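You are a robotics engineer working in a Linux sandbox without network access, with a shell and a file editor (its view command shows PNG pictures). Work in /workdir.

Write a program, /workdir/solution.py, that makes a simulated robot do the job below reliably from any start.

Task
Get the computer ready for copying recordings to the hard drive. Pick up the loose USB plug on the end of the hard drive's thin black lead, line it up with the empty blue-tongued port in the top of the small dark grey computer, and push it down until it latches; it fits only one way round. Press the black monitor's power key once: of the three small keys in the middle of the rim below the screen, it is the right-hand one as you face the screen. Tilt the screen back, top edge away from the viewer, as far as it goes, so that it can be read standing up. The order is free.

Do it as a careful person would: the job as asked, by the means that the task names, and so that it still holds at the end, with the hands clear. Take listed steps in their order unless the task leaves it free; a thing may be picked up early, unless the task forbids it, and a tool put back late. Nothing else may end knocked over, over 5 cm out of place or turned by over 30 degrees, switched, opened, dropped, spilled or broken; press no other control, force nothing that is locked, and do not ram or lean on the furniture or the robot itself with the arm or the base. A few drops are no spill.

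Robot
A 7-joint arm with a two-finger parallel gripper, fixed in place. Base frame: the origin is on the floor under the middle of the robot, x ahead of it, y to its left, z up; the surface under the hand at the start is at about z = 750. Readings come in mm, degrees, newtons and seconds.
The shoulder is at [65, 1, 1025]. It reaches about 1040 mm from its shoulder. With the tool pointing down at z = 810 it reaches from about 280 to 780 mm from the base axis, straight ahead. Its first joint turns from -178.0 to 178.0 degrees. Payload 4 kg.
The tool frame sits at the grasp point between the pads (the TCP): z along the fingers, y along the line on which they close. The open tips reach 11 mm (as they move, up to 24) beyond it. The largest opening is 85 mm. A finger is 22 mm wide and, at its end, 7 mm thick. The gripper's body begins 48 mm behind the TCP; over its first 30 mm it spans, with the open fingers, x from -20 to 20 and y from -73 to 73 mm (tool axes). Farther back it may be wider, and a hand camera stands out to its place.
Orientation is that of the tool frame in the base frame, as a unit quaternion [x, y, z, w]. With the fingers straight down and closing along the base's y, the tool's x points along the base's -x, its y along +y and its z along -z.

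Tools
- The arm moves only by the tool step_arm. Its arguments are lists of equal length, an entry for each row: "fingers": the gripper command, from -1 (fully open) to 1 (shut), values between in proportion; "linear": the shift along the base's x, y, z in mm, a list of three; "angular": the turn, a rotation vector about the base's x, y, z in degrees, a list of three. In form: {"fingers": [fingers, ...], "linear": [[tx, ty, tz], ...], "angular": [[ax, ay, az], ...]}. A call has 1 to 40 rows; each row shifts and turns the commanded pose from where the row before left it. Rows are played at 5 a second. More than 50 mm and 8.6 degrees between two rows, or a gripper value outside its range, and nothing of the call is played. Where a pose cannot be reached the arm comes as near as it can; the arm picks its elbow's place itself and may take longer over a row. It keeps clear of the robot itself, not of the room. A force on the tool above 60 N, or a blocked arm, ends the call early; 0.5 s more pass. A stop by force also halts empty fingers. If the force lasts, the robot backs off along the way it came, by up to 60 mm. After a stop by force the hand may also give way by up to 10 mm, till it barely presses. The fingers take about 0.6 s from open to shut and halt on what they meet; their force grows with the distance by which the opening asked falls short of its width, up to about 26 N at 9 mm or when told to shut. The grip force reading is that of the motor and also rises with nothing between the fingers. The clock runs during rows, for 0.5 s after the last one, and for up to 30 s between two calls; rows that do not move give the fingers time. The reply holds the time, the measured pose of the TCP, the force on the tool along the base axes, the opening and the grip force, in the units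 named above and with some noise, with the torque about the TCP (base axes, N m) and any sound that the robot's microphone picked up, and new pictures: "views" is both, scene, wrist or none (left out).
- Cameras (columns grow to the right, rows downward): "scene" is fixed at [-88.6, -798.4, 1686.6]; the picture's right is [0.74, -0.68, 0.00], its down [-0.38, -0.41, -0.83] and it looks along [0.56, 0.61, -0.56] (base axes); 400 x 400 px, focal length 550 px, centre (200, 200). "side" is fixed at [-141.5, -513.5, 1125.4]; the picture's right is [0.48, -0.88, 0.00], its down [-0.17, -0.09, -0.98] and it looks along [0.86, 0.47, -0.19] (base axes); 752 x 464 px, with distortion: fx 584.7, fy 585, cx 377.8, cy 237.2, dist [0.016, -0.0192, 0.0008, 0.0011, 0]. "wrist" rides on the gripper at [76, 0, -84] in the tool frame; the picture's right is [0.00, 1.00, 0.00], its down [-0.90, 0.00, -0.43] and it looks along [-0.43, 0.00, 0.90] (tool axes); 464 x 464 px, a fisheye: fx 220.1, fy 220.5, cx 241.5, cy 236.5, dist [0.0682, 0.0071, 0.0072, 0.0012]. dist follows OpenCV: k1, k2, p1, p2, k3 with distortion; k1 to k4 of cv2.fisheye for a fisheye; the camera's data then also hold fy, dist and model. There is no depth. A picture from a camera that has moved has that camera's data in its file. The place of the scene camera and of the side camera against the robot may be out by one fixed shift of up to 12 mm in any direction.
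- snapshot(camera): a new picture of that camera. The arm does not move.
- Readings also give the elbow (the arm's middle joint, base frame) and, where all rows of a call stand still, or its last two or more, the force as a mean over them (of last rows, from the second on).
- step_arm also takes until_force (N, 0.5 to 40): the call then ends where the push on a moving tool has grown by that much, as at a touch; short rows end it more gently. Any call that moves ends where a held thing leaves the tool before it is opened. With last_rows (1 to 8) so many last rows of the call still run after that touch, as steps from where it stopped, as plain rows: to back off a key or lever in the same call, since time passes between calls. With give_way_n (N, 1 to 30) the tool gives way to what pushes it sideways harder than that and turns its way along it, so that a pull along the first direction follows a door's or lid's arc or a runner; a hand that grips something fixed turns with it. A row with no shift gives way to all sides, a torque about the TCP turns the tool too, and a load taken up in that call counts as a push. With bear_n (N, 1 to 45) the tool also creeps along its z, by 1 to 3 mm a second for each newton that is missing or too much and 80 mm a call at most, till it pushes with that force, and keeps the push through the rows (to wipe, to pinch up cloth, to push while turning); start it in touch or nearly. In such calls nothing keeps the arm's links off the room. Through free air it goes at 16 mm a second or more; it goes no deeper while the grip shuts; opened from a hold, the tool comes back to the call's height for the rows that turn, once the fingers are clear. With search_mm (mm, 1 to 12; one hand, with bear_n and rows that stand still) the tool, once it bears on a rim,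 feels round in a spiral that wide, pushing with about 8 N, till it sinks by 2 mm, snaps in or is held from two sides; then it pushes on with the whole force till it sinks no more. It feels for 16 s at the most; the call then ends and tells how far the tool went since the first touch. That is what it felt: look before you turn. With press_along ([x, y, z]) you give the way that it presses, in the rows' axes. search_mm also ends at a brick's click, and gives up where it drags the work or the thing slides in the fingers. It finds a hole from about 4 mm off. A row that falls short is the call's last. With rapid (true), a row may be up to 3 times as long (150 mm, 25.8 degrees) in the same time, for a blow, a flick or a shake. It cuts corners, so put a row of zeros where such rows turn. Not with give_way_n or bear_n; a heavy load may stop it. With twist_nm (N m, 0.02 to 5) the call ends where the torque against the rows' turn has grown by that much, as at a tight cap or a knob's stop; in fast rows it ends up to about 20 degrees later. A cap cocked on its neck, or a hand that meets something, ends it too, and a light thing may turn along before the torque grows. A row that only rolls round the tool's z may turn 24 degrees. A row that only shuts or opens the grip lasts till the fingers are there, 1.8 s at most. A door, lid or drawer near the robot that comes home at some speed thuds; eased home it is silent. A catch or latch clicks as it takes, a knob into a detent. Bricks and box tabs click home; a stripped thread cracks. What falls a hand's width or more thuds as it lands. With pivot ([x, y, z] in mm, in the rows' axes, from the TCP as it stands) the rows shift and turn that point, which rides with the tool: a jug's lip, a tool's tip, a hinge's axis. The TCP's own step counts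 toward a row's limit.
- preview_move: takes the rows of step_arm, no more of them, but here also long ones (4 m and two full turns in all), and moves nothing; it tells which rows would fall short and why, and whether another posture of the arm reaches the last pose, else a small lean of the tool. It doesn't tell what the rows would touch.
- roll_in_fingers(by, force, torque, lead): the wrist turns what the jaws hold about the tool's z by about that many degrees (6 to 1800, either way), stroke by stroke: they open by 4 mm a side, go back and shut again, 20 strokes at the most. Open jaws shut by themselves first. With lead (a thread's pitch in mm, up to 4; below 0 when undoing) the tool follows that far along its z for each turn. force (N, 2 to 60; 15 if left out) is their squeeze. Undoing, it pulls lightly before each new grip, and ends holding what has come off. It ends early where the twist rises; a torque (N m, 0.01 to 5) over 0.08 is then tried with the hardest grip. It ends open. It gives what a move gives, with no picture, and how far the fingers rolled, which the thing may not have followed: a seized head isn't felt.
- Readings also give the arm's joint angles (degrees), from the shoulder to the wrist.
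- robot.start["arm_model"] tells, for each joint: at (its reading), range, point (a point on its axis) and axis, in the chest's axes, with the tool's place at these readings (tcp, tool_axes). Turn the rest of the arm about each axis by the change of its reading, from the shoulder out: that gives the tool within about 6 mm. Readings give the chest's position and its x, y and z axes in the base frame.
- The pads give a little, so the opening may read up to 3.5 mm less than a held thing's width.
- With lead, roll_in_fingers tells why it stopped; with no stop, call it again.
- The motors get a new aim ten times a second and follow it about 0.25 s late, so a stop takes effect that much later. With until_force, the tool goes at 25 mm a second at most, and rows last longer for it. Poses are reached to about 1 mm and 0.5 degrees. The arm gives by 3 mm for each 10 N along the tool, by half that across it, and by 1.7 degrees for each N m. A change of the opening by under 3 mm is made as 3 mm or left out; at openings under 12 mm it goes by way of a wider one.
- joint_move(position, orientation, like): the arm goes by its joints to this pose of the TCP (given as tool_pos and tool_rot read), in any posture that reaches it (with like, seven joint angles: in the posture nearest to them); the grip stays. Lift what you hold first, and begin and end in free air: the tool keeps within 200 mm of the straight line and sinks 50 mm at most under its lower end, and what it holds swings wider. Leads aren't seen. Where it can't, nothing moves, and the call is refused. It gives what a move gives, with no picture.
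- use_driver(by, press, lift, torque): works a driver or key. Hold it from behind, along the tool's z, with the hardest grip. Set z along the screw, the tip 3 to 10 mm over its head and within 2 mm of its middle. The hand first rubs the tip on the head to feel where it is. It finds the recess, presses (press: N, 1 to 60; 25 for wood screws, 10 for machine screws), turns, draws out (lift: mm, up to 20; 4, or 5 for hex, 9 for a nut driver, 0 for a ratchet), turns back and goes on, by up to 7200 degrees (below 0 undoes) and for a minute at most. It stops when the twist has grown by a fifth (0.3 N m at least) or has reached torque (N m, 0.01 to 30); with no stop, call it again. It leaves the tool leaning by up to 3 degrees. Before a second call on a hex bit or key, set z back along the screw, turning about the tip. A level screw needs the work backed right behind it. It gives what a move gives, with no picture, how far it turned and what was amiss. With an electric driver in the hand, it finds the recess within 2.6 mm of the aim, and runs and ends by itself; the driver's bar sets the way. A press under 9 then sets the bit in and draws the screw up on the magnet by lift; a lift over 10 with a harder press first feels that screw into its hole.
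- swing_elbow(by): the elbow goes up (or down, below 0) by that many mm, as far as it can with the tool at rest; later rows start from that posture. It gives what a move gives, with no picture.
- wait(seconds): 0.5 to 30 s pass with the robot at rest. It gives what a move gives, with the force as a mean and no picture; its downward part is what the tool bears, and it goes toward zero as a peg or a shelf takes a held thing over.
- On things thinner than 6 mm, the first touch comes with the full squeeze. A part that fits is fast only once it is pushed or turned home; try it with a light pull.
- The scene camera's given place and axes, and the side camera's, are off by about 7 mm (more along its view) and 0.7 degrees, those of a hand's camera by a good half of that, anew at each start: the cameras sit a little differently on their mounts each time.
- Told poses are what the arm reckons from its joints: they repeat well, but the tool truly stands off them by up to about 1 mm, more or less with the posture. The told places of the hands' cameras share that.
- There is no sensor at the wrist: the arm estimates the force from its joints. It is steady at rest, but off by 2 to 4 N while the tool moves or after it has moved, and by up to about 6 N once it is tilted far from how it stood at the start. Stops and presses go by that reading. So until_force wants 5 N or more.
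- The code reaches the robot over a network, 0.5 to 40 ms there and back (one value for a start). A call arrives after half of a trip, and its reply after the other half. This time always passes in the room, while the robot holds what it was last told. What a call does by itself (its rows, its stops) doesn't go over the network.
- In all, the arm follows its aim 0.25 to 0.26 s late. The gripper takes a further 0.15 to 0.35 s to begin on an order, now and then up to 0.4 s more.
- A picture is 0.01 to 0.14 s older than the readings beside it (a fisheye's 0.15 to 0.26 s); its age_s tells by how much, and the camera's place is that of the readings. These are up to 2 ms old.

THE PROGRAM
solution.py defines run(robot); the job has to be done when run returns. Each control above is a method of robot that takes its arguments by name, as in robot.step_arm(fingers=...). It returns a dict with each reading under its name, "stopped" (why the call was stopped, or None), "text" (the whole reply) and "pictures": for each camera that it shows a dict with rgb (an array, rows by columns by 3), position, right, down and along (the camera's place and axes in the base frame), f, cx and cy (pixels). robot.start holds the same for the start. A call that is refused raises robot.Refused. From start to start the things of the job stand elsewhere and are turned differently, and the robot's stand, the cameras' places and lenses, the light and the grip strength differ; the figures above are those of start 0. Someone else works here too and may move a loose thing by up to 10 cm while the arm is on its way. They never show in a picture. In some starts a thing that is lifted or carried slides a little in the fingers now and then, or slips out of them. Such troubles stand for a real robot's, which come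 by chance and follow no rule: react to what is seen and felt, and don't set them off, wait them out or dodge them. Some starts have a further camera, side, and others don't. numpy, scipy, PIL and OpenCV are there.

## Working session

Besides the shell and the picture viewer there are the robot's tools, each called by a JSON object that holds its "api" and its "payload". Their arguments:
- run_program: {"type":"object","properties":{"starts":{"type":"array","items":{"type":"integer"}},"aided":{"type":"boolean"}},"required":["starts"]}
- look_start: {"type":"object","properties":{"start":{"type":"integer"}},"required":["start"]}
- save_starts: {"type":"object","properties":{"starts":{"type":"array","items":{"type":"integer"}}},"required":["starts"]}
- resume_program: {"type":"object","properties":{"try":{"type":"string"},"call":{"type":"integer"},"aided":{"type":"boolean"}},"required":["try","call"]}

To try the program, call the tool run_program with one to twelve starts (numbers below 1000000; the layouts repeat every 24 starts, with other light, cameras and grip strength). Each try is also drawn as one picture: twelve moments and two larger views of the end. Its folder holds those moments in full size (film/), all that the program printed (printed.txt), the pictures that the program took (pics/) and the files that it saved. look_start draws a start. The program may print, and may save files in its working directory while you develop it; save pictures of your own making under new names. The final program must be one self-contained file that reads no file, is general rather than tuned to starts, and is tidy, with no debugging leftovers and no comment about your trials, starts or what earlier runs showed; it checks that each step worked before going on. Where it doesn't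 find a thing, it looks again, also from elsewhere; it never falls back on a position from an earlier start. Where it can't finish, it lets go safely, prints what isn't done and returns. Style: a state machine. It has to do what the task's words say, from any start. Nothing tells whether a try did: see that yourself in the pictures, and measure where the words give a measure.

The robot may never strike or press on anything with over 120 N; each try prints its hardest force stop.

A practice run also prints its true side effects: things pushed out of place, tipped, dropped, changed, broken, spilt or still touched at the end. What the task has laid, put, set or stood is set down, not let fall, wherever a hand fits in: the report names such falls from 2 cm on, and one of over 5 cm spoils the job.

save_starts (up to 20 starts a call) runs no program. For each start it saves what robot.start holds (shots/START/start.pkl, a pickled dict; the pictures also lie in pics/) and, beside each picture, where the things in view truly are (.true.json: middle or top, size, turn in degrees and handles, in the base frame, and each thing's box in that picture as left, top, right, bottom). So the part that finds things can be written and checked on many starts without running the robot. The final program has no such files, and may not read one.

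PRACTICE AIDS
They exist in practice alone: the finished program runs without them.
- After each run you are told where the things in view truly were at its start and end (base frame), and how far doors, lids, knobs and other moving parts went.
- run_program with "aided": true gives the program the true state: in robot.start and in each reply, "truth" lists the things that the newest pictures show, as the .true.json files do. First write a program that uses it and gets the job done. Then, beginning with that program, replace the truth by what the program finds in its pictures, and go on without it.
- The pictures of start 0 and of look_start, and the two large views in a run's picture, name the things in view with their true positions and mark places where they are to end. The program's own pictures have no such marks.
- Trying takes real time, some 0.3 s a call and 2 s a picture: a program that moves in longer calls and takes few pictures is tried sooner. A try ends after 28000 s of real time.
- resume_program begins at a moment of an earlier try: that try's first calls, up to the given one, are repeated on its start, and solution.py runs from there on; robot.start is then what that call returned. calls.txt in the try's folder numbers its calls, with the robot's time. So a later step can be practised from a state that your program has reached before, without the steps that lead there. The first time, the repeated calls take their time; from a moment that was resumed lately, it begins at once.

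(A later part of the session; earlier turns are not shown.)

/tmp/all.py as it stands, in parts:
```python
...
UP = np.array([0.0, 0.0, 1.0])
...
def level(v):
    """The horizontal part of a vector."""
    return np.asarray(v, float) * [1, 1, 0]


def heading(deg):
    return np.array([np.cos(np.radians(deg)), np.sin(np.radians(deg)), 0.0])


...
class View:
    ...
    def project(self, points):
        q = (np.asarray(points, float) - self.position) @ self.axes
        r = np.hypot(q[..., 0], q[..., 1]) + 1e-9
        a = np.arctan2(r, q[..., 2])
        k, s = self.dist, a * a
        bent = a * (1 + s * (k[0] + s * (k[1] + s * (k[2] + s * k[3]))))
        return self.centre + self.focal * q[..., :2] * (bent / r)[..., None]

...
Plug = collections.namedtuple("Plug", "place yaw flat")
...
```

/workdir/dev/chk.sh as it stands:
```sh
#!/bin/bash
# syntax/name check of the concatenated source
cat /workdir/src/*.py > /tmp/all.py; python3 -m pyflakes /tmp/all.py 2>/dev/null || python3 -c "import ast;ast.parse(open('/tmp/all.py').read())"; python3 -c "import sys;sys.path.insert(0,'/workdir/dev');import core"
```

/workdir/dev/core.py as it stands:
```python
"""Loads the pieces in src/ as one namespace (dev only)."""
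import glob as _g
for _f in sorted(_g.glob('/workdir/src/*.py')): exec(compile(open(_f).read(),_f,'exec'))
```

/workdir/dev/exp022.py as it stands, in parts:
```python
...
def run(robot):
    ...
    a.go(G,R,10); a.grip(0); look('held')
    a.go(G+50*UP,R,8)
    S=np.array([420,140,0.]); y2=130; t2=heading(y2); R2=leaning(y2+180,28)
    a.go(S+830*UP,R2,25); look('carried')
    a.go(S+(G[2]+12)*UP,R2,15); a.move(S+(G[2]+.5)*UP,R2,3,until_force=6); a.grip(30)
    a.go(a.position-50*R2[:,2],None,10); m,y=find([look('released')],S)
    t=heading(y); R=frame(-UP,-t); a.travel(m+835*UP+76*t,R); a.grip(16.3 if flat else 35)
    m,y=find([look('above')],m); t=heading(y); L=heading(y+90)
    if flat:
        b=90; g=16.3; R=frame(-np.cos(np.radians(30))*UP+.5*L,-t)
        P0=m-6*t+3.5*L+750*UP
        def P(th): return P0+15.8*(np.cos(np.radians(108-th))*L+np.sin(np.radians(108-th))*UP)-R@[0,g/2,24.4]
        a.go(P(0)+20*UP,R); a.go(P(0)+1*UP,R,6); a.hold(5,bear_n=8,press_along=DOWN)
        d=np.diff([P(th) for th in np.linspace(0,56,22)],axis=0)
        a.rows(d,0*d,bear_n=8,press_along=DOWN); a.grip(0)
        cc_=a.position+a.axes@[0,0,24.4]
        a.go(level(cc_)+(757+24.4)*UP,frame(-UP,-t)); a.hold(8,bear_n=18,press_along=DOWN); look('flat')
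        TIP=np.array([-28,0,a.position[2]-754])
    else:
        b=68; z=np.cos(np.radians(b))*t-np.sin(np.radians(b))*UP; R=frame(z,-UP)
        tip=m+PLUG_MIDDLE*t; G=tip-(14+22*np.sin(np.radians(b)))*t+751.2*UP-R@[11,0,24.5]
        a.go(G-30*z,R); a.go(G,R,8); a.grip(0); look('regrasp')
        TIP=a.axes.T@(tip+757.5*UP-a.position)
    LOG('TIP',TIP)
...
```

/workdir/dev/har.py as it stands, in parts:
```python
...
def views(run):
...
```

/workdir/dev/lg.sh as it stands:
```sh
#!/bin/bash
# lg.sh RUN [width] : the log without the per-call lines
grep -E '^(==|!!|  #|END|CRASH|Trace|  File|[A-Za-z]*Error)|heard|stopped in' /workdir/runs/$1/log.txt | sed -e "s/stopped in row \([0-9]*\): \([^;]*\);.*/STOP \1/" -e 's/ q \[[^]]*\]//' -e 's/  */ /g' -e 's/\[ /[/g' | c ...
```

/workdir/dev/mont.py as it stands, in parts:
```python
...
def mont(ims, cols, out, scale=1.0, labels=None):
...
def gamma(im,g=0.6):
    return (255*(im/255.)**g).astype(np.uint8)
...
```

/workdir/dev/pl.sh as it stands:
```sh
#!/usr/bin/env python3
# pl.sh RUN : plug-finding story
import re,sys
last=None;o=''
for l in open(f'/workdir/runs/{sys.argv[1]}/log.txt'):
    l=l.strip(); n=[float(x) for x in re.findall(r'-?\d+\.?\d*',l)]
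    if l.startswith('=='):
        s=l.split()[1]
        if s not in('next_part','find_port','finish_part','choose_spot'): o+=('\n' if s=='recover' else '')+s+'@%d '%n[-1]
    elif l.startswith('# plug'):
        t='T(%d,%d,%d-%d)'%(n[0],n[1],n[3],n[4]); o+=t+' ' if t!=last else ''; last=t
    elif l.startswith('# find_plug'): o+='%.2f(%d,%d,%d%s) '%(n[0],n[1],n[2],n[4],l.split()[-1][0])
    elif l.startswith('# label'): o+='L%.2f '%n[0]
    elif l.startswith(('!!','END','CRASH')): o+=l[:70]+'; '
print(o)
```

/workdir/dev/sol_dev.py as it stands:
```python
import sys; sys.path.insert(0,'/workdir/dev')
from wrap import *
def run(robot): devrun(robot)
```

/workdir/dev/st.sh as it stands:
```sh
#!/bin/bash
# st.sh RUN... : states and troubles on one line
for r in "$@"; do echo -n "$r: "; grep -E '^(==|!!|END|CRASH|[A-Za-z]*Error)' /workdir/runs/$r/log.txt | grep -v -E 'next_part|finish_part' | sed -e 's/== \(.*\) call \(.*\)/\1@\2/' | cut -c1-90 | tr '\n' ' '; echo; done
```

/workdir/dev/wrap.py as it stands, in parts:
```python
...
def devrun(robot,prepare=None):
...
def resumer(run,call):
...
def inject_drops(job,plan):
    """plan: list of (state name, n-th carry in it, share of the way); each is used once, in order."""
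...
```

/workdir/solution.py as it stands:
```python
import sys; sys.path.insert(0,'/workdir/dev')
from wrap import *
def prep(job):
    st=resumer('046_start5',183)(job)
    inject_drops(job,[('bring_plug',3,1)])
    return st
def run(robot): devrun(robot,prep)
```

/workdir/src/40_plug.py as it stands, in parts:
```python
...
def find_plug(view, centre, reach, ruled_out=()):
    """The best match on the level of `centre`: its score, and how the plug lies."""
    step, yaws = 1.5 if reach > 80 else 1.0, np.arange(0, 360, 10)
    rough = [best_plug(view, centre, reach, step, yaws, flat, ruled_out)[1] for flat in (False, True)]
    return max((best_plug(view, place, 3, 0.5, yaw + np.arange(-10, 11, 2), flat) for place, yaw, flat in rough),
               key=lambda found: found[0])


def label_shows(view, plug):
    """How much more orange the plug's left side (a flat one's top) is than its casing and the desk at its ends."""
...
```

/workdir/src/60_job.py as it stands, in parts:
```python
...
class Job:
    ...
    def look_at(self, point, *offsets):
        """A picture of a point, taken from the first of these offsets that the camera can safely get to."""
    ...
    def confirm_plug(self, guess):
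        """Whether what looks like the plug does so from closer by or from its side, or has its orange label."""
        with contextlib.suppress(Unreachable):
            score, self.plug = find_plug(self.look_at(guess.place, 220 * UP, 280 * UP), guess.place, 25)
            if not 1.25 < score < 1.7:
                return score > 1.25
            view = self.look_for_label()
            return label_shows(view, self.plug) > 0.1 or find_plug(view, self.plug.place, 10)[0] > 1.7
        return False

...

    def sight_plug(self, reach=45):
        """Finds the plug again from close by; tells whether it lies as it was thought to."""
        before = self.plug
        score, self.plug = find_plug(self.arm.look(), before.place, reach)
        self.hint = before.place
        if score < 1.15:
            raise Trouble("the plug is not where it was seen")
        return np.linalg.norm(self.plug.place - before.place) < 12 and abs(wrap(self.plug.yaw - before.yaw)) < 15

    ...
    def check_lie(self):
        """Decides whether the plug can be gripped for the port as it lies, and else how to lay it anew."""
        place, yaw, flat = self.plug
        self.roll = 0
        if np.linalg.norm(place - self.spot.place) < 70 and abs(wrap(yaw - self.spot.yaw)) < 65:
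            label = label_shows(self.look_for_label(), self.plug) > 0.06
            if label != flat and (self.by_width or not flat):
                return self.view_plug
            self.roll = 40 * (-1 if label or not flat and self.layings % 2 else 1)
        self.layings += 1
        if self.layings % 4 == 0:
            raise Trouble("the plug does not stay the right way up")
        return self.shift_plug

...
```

View /workdir/view/a.png

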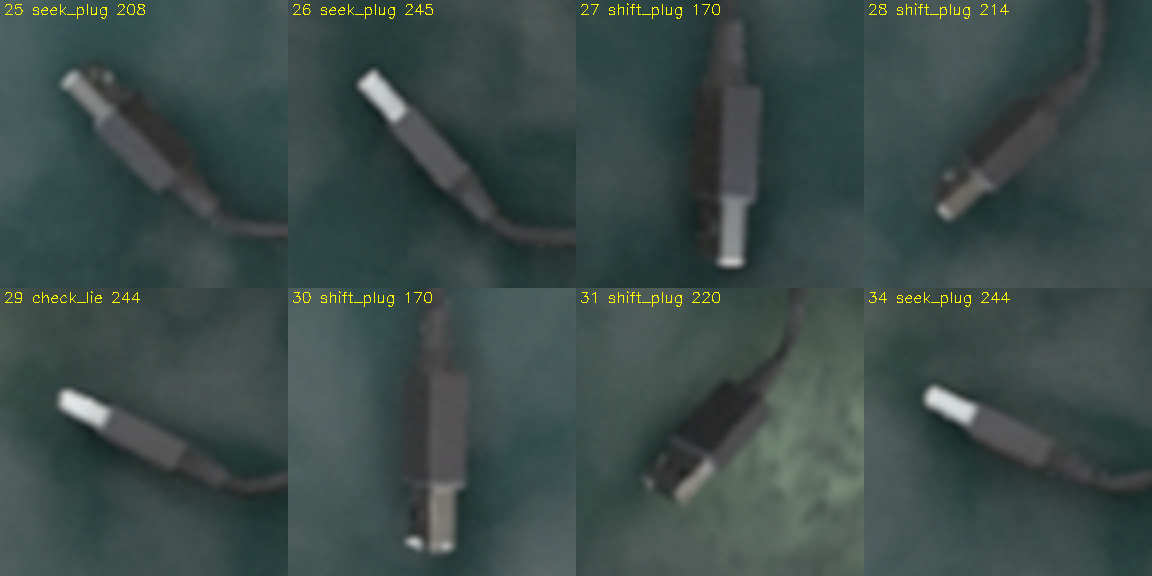

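```bash
cd /workdir && cat > dev/t25.py <<'E'
import sys,pickle,re; sys.path.insert(0,'/workdir/dev')
from har import *; from core import *; import core
fs=[]
for run in ['043_start20','046_start5','043_start22','043_start5']:
    V=views(run); k=-1; last=None
    for l in open(f'/workdir/runs/{run}/log.txt'):
        if l.rstrip().endswith('PIC'): k+=1
        if '# find_plug' in l:
            n=[float(x) for x in re.findall(r'-?\d+\.?\d*',l)]
            last=Plug(np.array(n[1:4]),n[4],'flat' in l); s0=n[0]
        if '# label' in l:
            v=V[k]; t=np.array(v.T['hard drive plug']['centre'])
            if np.linalg.norm(level(t-last.place))>30: fs.append((round(find_plug(v,last.place,10)[0],2),s0,*last.place[:2].astype(int).tolist()))
print(sorted(fs)[-12:])
E
python3 dev/t25.py
```

```text
[(np.float64(1.2), 1.47, 391, -323), (np.float64(1.21), 1.3, 722, 217), (np.float64(1.21), 1.48, 401, -317), (np.float64(1.23), 1.31, 756, 257), (np.float64(1.24), 1.42, 402, -317), (np.float64(1.24), 1.45, 728, 185), (np.float64(1.27), 1.41, 391, -323), (np.float64(1.32), 1.48, 394, -274), (np.float64(1.33), 1.47, 392, -324), (np.float64(1.34), 1.31, 396, -275), (np.float64(1.35), 1.4, 396, -275), (np.float64(1.41), 1.26, 731, 186)]
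```

```bash
cd /workdir && python3 - <<'E'
p='src/60_job.py'; s=open(p).read()
old=s[s.index('            view = self.look_for_label()'):s.index('    def sight_plug')]
new='''            view = self.look_for_label(self.plug)
            return label_shows(view, self.plug) > 0.1 or find_plug(view, self.plug.place, 10)[0] > 1.55
        return False

    def look_for_label(self, plug):
        """A picture of a plug's left side, or of its top if it lies flat."""
        side = heading(plug.yaw + 90) * (0 if plug.flat else 0.5)
        return self.look_at(plug.place, 230 * (UP + side), 310 * (UP + side))

    def sees_label(self, plug):
        return label_shows(self.look_for_label(plug), plug) > 0.06

'''
s=s.replace(old,new)
old=s[s.index("            label = label_shows(self.look_for_label(), self.plug)"):s.index("        self.layings += 1")]
new='''            if flat:
                right_way_up = not self.sees_label(self.plug)
            else:       # a plug that leans to its left hides the label from both sides
                right_way_up = self.sees_label(self.plug) or not self.sees_label(Plug(place, yaw + 180, flat))
            if right_way_up and (self.by_width or not flat):
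                return self.view_plug
            self.roll = 40 * (1 if right_way_up or not flat and self.layings % 2 else -1)
'''
s=s.replace(old,new)
open(p,'w').write(s)
E
sed -i 's/046_start5.,183/047_start5'"'"',172/' solution.py; cat solution.py; dev/chk.sh
```

```text
import sys; sys.path.insert(0,'/workdir/dev')
from wrap import *
def prep(job):
    st=resumer('047_start5',172)(job)
    inject_drops(job,[('bring_plug',3,1)])
    return st
def run(robot): devrun(robot,prep)
```

```bash
cd /workdir && wc -l runs/047_start5/calls.txt; sed -n '296,300p' runs/047_start5/calls.txt | cut -c1-120; grep -E '^11[456] ' runs/047_start5/log.txt | cut -c1-80
cat > solution.py <<'E'
import sys; sys.path.insert(0,'/workdir/dev')
from wrap import *
def prep(job):
    st=resumer('047_start5',115)(job)
    job.parts[list(job.parts)[0]][1]=4
    inject_drops(job,[('bring_plug',3,1)])
    return st
def run(robot): devrun(robot,prep)
E
```

```text
419 runs/047_start5/calls.txt
296 644.8 s step_arm
297 645.9 s step_arm
298 647.4 s step_arm
299 650.6 s joint_move
300 653.8 s joint_move
114 step_ 645.9 [529.4, 230.3, 936.5] F [3.0, -0.1, -0.2] o 85.2 0.1 q [44, 66, 
115 step_ 647.4 [529.3, 230.2, 936.0] F [3.1, -0.1, -0.3] o 85.2 0.0 q [44, 66, 
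116 joint 650.6 [542.1, 157.1, 900.5] F [2.2, 2.6, 0.2] o 85.2 0.0 q [31, 39, 8,
```

{"api": "resume_program", "payload": {"try": "047_start5", "call": 298, "aided": true}}

```text
start 5: the program ran to its end; ended at 1194 s after 208 calls; force stops 0; side effects: usb plug was dropped, not set down; picture: runs/048_start5/film.png
truly, at the start (base frame, mm): hard drive plug middle [442.0, -209.0, 757.0], turned 33.0 degrees; small computer middle [851.0, 60.0, 815.0], turned 178.0 degrees; monitor screen middle [636.0, -384.0, 962.0], turned to 0.0 degrees (shut -15.0, open 4.0)
truly, at the end (base frame, mm): hard drive plug middle [759.0, 6.0, 758.0], turned -159.0 degrees; small computer middle [851.0, 60.0, 815.0], turned 178.0 degrees; monitor screen middle [636.0, -384.0, 962.0], turned to 0.0 degrees (shut -15.0, open 4.0)
truly, parts that move: monitor screen turns from -15 (shut) to 4 (open) degrees: 0 at the start, 0 to 0 on the way, 0 at the end; computer power button slides from 0 (shut) to 2 (open) mm: -0 at the start, -0 to -0 on the way, -0 at the end; capo lever turns from 0 (shut) to -24 (open) degrees: 0 at the start, 0 to 0 on the way, 0 at the end; spruce ukulele e string tuning peg turns from 0 (shut) to 360 (open) degrees: 0 at the start, 0 to 0 on the way, 0 at the end; spruce ukulele c string tuning peg turns from 0 (shut) to 360 (open) degrees: -0 at the start, -0 to -0 on the way, -0 at the end; spruce ukulele a string tuning peg turns from 0 (shut) to 360 (open) degrees: 0 at the start, 0 to 0 on the way, 0 at the end; spruce ukulele g string tuning peg turns from 0 (shut) to 360 (open) degrees: -0 at the start, -0 to -0 on the way, -0 at the end; tuner display turns from -150 (shut) to 150 (open) degrees: -0 at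 the start, -0 to -0 on the way, -0 at the end
bring_plug dropped
seek_plug the plug is not in sight
seek_plug the plug is not in sight
seek_plug the plug is not in sight
END ['the plug is not latched in its port']
```

```bash
cd /workdir && dev/pl.sh 048_start5 | cut -c1-600 | head -3; python3 - <<'E'
import sys; sys.path.insert(0,'dev')
from har import *; from mont import *
V=views('048_start5'); ims=[];nm=[]
for i,v in enumerate(V[6:40],6):
    p=np.array(v.T['hard drive plug']['centre']); d=np.linalg.norm(v.position-p); u,w=np.rint(v.project(p)).astype(int)
    if p[0]>700 and d<420 and 40<u<424 and 40<w<424:
        r=70; im=np.pad(v.rgb,((r,r),(r,r),(0,0)))[w:w+2*r,u:u+2*r,::-1]; ims.append(gamma(im,.7)); nm.append(f'{i} {d:.0f}')
print(V[-1].T['hard drive plug']); mont(ims[:8],4,'view/a.png',2,nm)
E
```

```text
seek_plug@0 T(487,139,749-768) 1.22(487,139,82e) 1.43(487,140,82e) L0.00 1.71(483,140,80e) check_lie@7 L0.01 L0.01 view_plug@11 1.59(485,140,80e) grip_faces@15 bring_plug@19 !! INJECTED drop at [ 711.8   49.6 1029.9]; !! bring_plug dropped; 
recover@24 seek_plug@29 T(759,6,750-766) 1.30(728,180,204e) 1.17(732,186,202e) 1.05(757,249,98e) 1.18(722,-71,280e) 1.18(722,-71,278e) 1.13(657,-34,188e) 1.30(656,-29,188e) 1.23(657,-35,186e) 1.14(630,320,76f) 0.99(749,15,90e) 0.99(627,-55,76e) 1.26(553,309,100f) 1.23(550,308,98f) 1.05(715,222,196e) 1.20(405,-304,146e) 0.89(399,-320,130e) 0.94(626,-57,68e) 0.88(556,279,116f) 0.98(644,305,92f) 1.17(574,-302,38e) 0.57(566,-305,30e) 0.96(474,-376,136f) 1.53(658,-378,320e) 1.26(362,-351,110f) 0.92(379,-381,260f) 0.98(534,-426,240f) 1.37(392,-324,144e) 0.80(403,-319,148e) 1.11(460,-309,64f) 0.92(39
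recover@81 seek_plug@85 1.26(728,181,204e) 1.03(731,185,200e) 1.29(723,-71,278e) 1.19(724,-76,90e) 0.97(757,249,100e) 1.11(657,-34,188e) 1.24(717,215,198e) 1.22(722,217,198e) 1.24(655,-29,190e) 1.18(656,-34,188e) 1.23(630,319,76f) 1.13(631,304,280f) 0.75(885,131,172e) 1.01(627,-54,76e) 1.20(553,310,98f) 1.16(550,308,96f) 0.99(553,277,104f) 1.19(405,-304,148e) 1.14(398,-319,132e) 0.91(626,-57,68e) 0.89(606,262,12e) 0.95(644,305,90f) 1.11(575,-302,38e) 1.61(657,-379,318e) 1.04(534,-425,240f) 1.03(377,-382,258f) 0.93(394,-813,224e) !! seek_plug the plug is not in sight; 
{'name': 'hard drive plug', 'centre': [759.0, 6.0, 758.0], 'size': [15.0, 8.0, 46.0], 'yaw': -159.0, 'tilt': 89, 'foot_top_z': [750.0, 766.0]}
```

View /workdir/view/a.png

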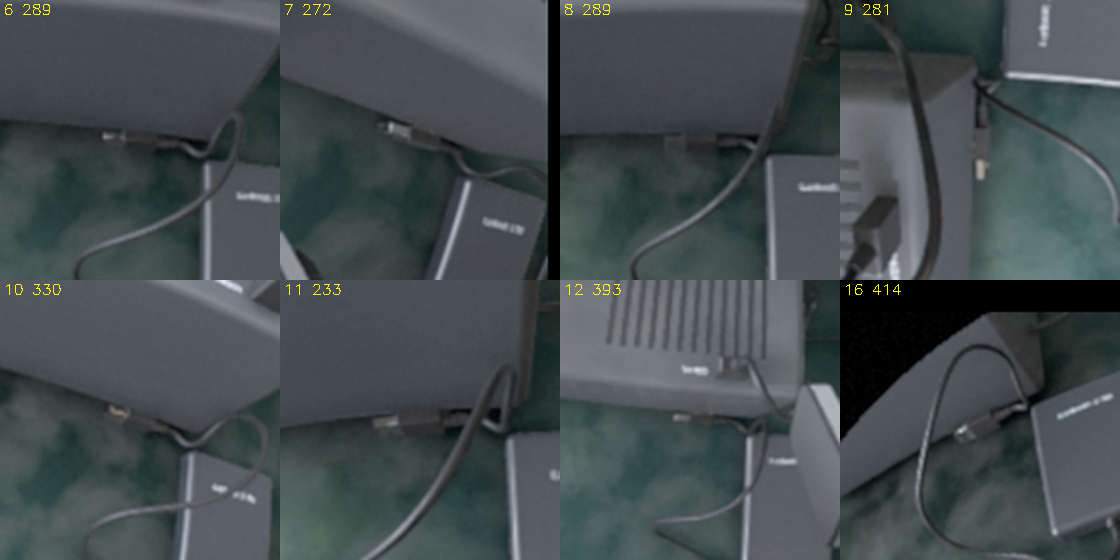

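```bash
cd /workdir && cp dev/sol_dev.py solution.py
```

```text
(no output)
```

{"api": "run_program", "payload": {"starts": [39,28], "aided": true}}

```text
start 39: the program ran to its end; ended at 308 s after 170 calls; force stops 0; side effects: none; picture: runs/049_start39/film.png
truly, at the start (base frame, mm): hard drive plug middle [442.0, -159.0, 757.0], turned 33.0 degrees; small computer middle [892.0, 75.0, 815.0], turned -100.0 degrees; monitor power key middle [621.0, -348.0, 820.0], slid to -0.0 (shut 0.0, open 1.0); monitor screen middle [636.0, -334.0, 962.0], turned to 0.0 degrees (shut -15.0, open 4.0); torn plain string sleeve middle [298.0, -419.0, 752.0], its own corners [[246.0, -384.0, 752.0], [258.0, -467.0, 752.0], [340.0, -471.0, 752.0], [343.0, -364.0, 752.0]], 100% lying open; mahogany ukulele g string middle [366.0, -566.0, 818.0], slid to 0.0 (shut 0.0, open 3.0); felt pick middle [251.0, -479.0, 754.0], turned -90.0 degrees; opened string packet middle [366.0, -414.0, 755.0], turned -52.0 degrees; side cutting pliers middle [353.0, -279.0, 757.0], turned -90.0 degrees; mahogany ukulele c string middle [376.0, -571.0, 818.0], slid to 0.0 (shut 0.0, open 3.0); peach-dot string sleeve middle [338.0, -448.0, 752.0], its own corners [[284.0, -407.0, 752.0], [299.0, -504.0, 752.0], [394.0, -490.0, 752.0], [377.0, -390.0, 752.0]], 100% lying open; long old black string middle [349.0, -465.0, 757.0]; medium old black string middle [307.0, -488.0, 753.0]; mahogany ukulele e string middle [386.0, -576.0, 818.0], slid to 0.0 (shut 0.0, open 3.0); mahogany ukulele g string tuning peg middle [445.0, -348.0, 776.0], turned to -0.0 degrees (shut 0.0, open 360.0); mahogany ukulele a string middle [396.0, -581.0, 818.0], slid to 0.0 (shut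 0.0, open 3.0)
truly, at the end (base frame, mm): hard drive plug middle [828.0, 112.0, 891.0], turned -100.0 degrees; small computer middle [892.0, 75.0, 815.0], turned -100.0 degrees; monitor power key middle [602.0, -360.0, 836.0], slid to -0.0 (shut 0.0, open 1.0); monitor screen middle [648.0, -327.0, 968.0], turned to -15.0 degrees (shut -15.0, open 4.0)
truly, parts that move: monitor power key slides from 0 (shut) to 1 (open) mm: -0 at the start, -0 to -0 on the way, -0 at the end; monitor screen turns from -15 (shut) to 4 (open) degrees: 0 at the start, -15 to 0.3 on the way, -15 at the end; mahogany ukulele g string slides from 0 (shut) to 3 (open) mm: 0 at the start, 0 to 0 on the way, 0 at the end; mahogany ukulele c string slides from 0 (shut) to 3 (open) mm: 0 at the start, 0 to 0 on the way, 0 at the end; mahogany ukulele e string slides from 0 (shut) to 3 (open) mm: 0 at the start, 0 to 0 on the way, 0 at the end; mahogany ukulele g string tuning peg turns from 0 (shut) to 360 (open) degrees: -0 at the start, -0 to -0 on the way, -0 at the end; mahogany ukulele a string slides from 0 (shut) to 3 (open) mm: 0 at the start, 0 to 0 on the way, 0 at the end; computer power button slides from 0 (shut) to 2 (open) mm: -0 at the start, -0 to -0 on the way, -0 at the end
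END []

start 28: the program ran to its end; ended at 295 s after 168 calls; force stops 0; side effects: none; picture: runs/049_start28/film.png
truly, at the start (base frame, mm): hard drive plug middle [442.0, -159.0, 757.0], turned 33.0 degrees; small computer middle [896.0, 142.0, 815.0], turned 166.0 degrees; monitor screen middle [636.0, -334.0, 962.0], turned to 0.0 degrees (shut -15.0, open 4.0)
truly, at the end (base frame, mm): hard drive plug middle [936.0, 204.0, 891.0], turned 165.0 degrees; small computer middle [896.0, 142.0, 815.0], turned 166.0 degrees; monitor screen middle [648.0, -327.0, 968.0], turned to -15.0 degrees (shut -15.0, open 4.0)
truly, parts that move: monitor screen turns from -15 (shut) to 4 (open) degrees: 0 at the start, -15 to 0.3 on the way, -15 at the end; tuner display turns from -150 (shut) to 150 (open) degrees: -0 at the start, -0 to -0 on the way, -0 at the end; computer power button slides from 0 (shut) to 2 (open) mm: -0 at the start, -0 to -0 on the way, -0 at the end; capo lever turns from 0 (shut) to -24 (open) degrees: 0 at the start, 0 to 0 on the way, 0 at the end; spruce ukulele e string tuning peg turns from 0 (shut) to 360 (open) degrees: 0 at the start, 0 to 0 on the way, 0 at the end; pliers handle turns from 0 (shut) to 62 (open) degrees: -0 at the start, -0 to -0 on the way, -0 at the end; mahogany ukulele c string tuning peg turns from 0 (shut) to 360 (open) degrees: -0 at the start, -0 to -0 on the way, -0 at the end; mahogany ukulele g string tuning peg turns from 0 (shut) to 360 (open) degrees: -0 at the start, -0 to -0 on the way, -0 at the end
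END []
```

```bash
cd /workdir; cat > dev/ins.sh <<'E'
#!/bin/bash
# ins.sh RUN.. : insertion summary
for r in "$@"; do L=/workdir/runs/$r/log.txt
echo -n "$r: sweeps $(grep -c '== sweep' $L) drop $(grep -B1 '== push_home' $L | grep nudge | sed 's/.*nudge \(\[[^]]*\]\).*/\1/' | tr -s ' ' | tr '\n' ' ') pushes $(sed -n '/== push_home/,/== let_go/p' $L | grep -c nudge) last $(grep -B1 '== let_go' $L | grep nudge | sed 's/.*nudge //' | tr -s ' ') L $(grep '# label' $L | awk '{printf "%s ",$3}') port $(grep '# find_port' $L | tail -1 | awk '{print $3}') $(grep -o "heard: click.*'" $L | tr '\n' ' ') $(grep '!!' $L | cut -c1-60 | tr '\n' ' ')"; echo; done
E
chmod +x dev/ins.sh; dev/ins.sh 049_start39 049_start28; dev/st.sh 049_start39; dev/lg.sh 049_start28 | sed -n '/== touch_top/,/== next_part/p' | cut -c1-80
```

```text
049_start39: sweeps 1 drop [ 0.1 -0.2 -3.1]  pushes 9 last [ 0.3 -0. -12.8] [ 0.1 0.2 13.8]  L 0.19  port 0.74 heard: click'  
049_start28: sweeps 1 drop [-1. 0. -2.3]  pushes 11 last [ -0.5 0.1 -11.7] [ 0.5 -0.9 14.3]  L 0.18  port 0.82 heard: click'  
049_start39: survey@0 find_port@10 seek_plug@18 choose_spot@27 check_lie@30 shift_plug@30 check_lie@49 view_plug@51 roll_plug@54 bed_plug@62 bring_plug@65 touch_top@73 sweep@76 push_home@84 let_go@93 find_key@105 feel_rim@115 press_key@131 push_screen@140 withdraw@167 END [] 
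== touch_top call 67
71 step_ 152.5 [926.1, 207.7, 914.2] F [-0.1, -0.2, 1.7] o 8.1 31.3 STOP 25
 # nudge [9.9 0.4 0.6] [-0.7 -1.9 2.8] 
 # nudge [9.9 0.5 0.6] [-1.8 -2.6 5. ] 
== sweep call 72
 # nudge [10. 0.5 0.5] [0.4 -1.6 5. ] 
 # nudge [7.7 -0.4 0.4] [1. -1. 3.7] 
 # nudge [7.6 -0.3 0.4] [2.3 -0.8 3.6] 
 # nudge [6.5 -0.5 0.6] [1.8 -1.1 3.6] 
 # nudge [4.9 -0.3 0.4] [2.8 -2.2 4.6] 
 # nudge [4.1 -0.3 0.2] [3.3 -3.2 3.8] 
 # nudge [2.5 -0.1 0.5] [3.8 -2.5 4.4] 
 # nudge [0.9 0.1 0.6] [2.9 -2.8 5. ] 
 # nudge [-1. 0. -2.3] [3.7 -0.9 3.1] 
== push_home call 81
 # nudge [-1. 0. -2.7] [0.4 -2.1 5.1] 
 # nudge [-0.9 0.3 -3.3] [-0. -2.4 5.8] 
 # nudge [-1. 0. -5.3] [0.4 -1.6 5.4] 
 # nudge [-1. 0.1 -5.4] [-0.2 -1.8 7.6] 
 # nudge [-0.9 -0. -6.2] [-1.7 -1.6 9. ] 
 # nudge [-0.8 -0. -6.4] [0. -0.5 10.7] 
 # nudge [-0.7 0.1 -6.6] [-0.7 -0.6 11.9] 
 # nudge [-0.5 0.1 -7. ] [-1.6 -1. 13.4] 
 # nudge [-0.4 0.1 -7.4] [-0.3 0. 15.3] 
 # nudge [-0.3 0.1 -7.8] [-1.4 -0.5 17.1] 
92 step_ 175.8 [915.1, 209.7, 901.4] F [1.3, 0.5, 13.2] o 8.1 31.0 ['heard: snap
 # nudge [-0.5 0.1 -11.7] [0.5 -0.9 14.3] 
== let_go call 92
 # nudge [-0.4 0. -11.7] [0.6 -0.3 13. ] 
 # nudge [-0.4 0. -11.7] [2. 0.5 10.5] 
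 # nudge [-0.5 0. -11.8] [2.7 0.6 8.6] 
 # nudge [-0.4 -0. -11.8] [1.6 -0.4 7.5] 
 # nudge [-0.4 -0. -11.7] [1.8 0.5 5.5] 
 # nudge [-0.6 -0. -11.8] [0.5 -0.5 4.2] 
 # nudge [-0.7 -0.1 -11.9] [1.2 0.2 2.7] 
 # nudge [-0.6 -0.2 -11.8] [1.7 0.4 0.9] 
 # plug [936.0, 204.0, 891.0] [868.0, 914.0] in tool [-40.7 -2.5 94.1]
 # find_port 0.82 [939.1 204.2 880. ] 166.0
== finish_part call 106
== next_part call 106
```

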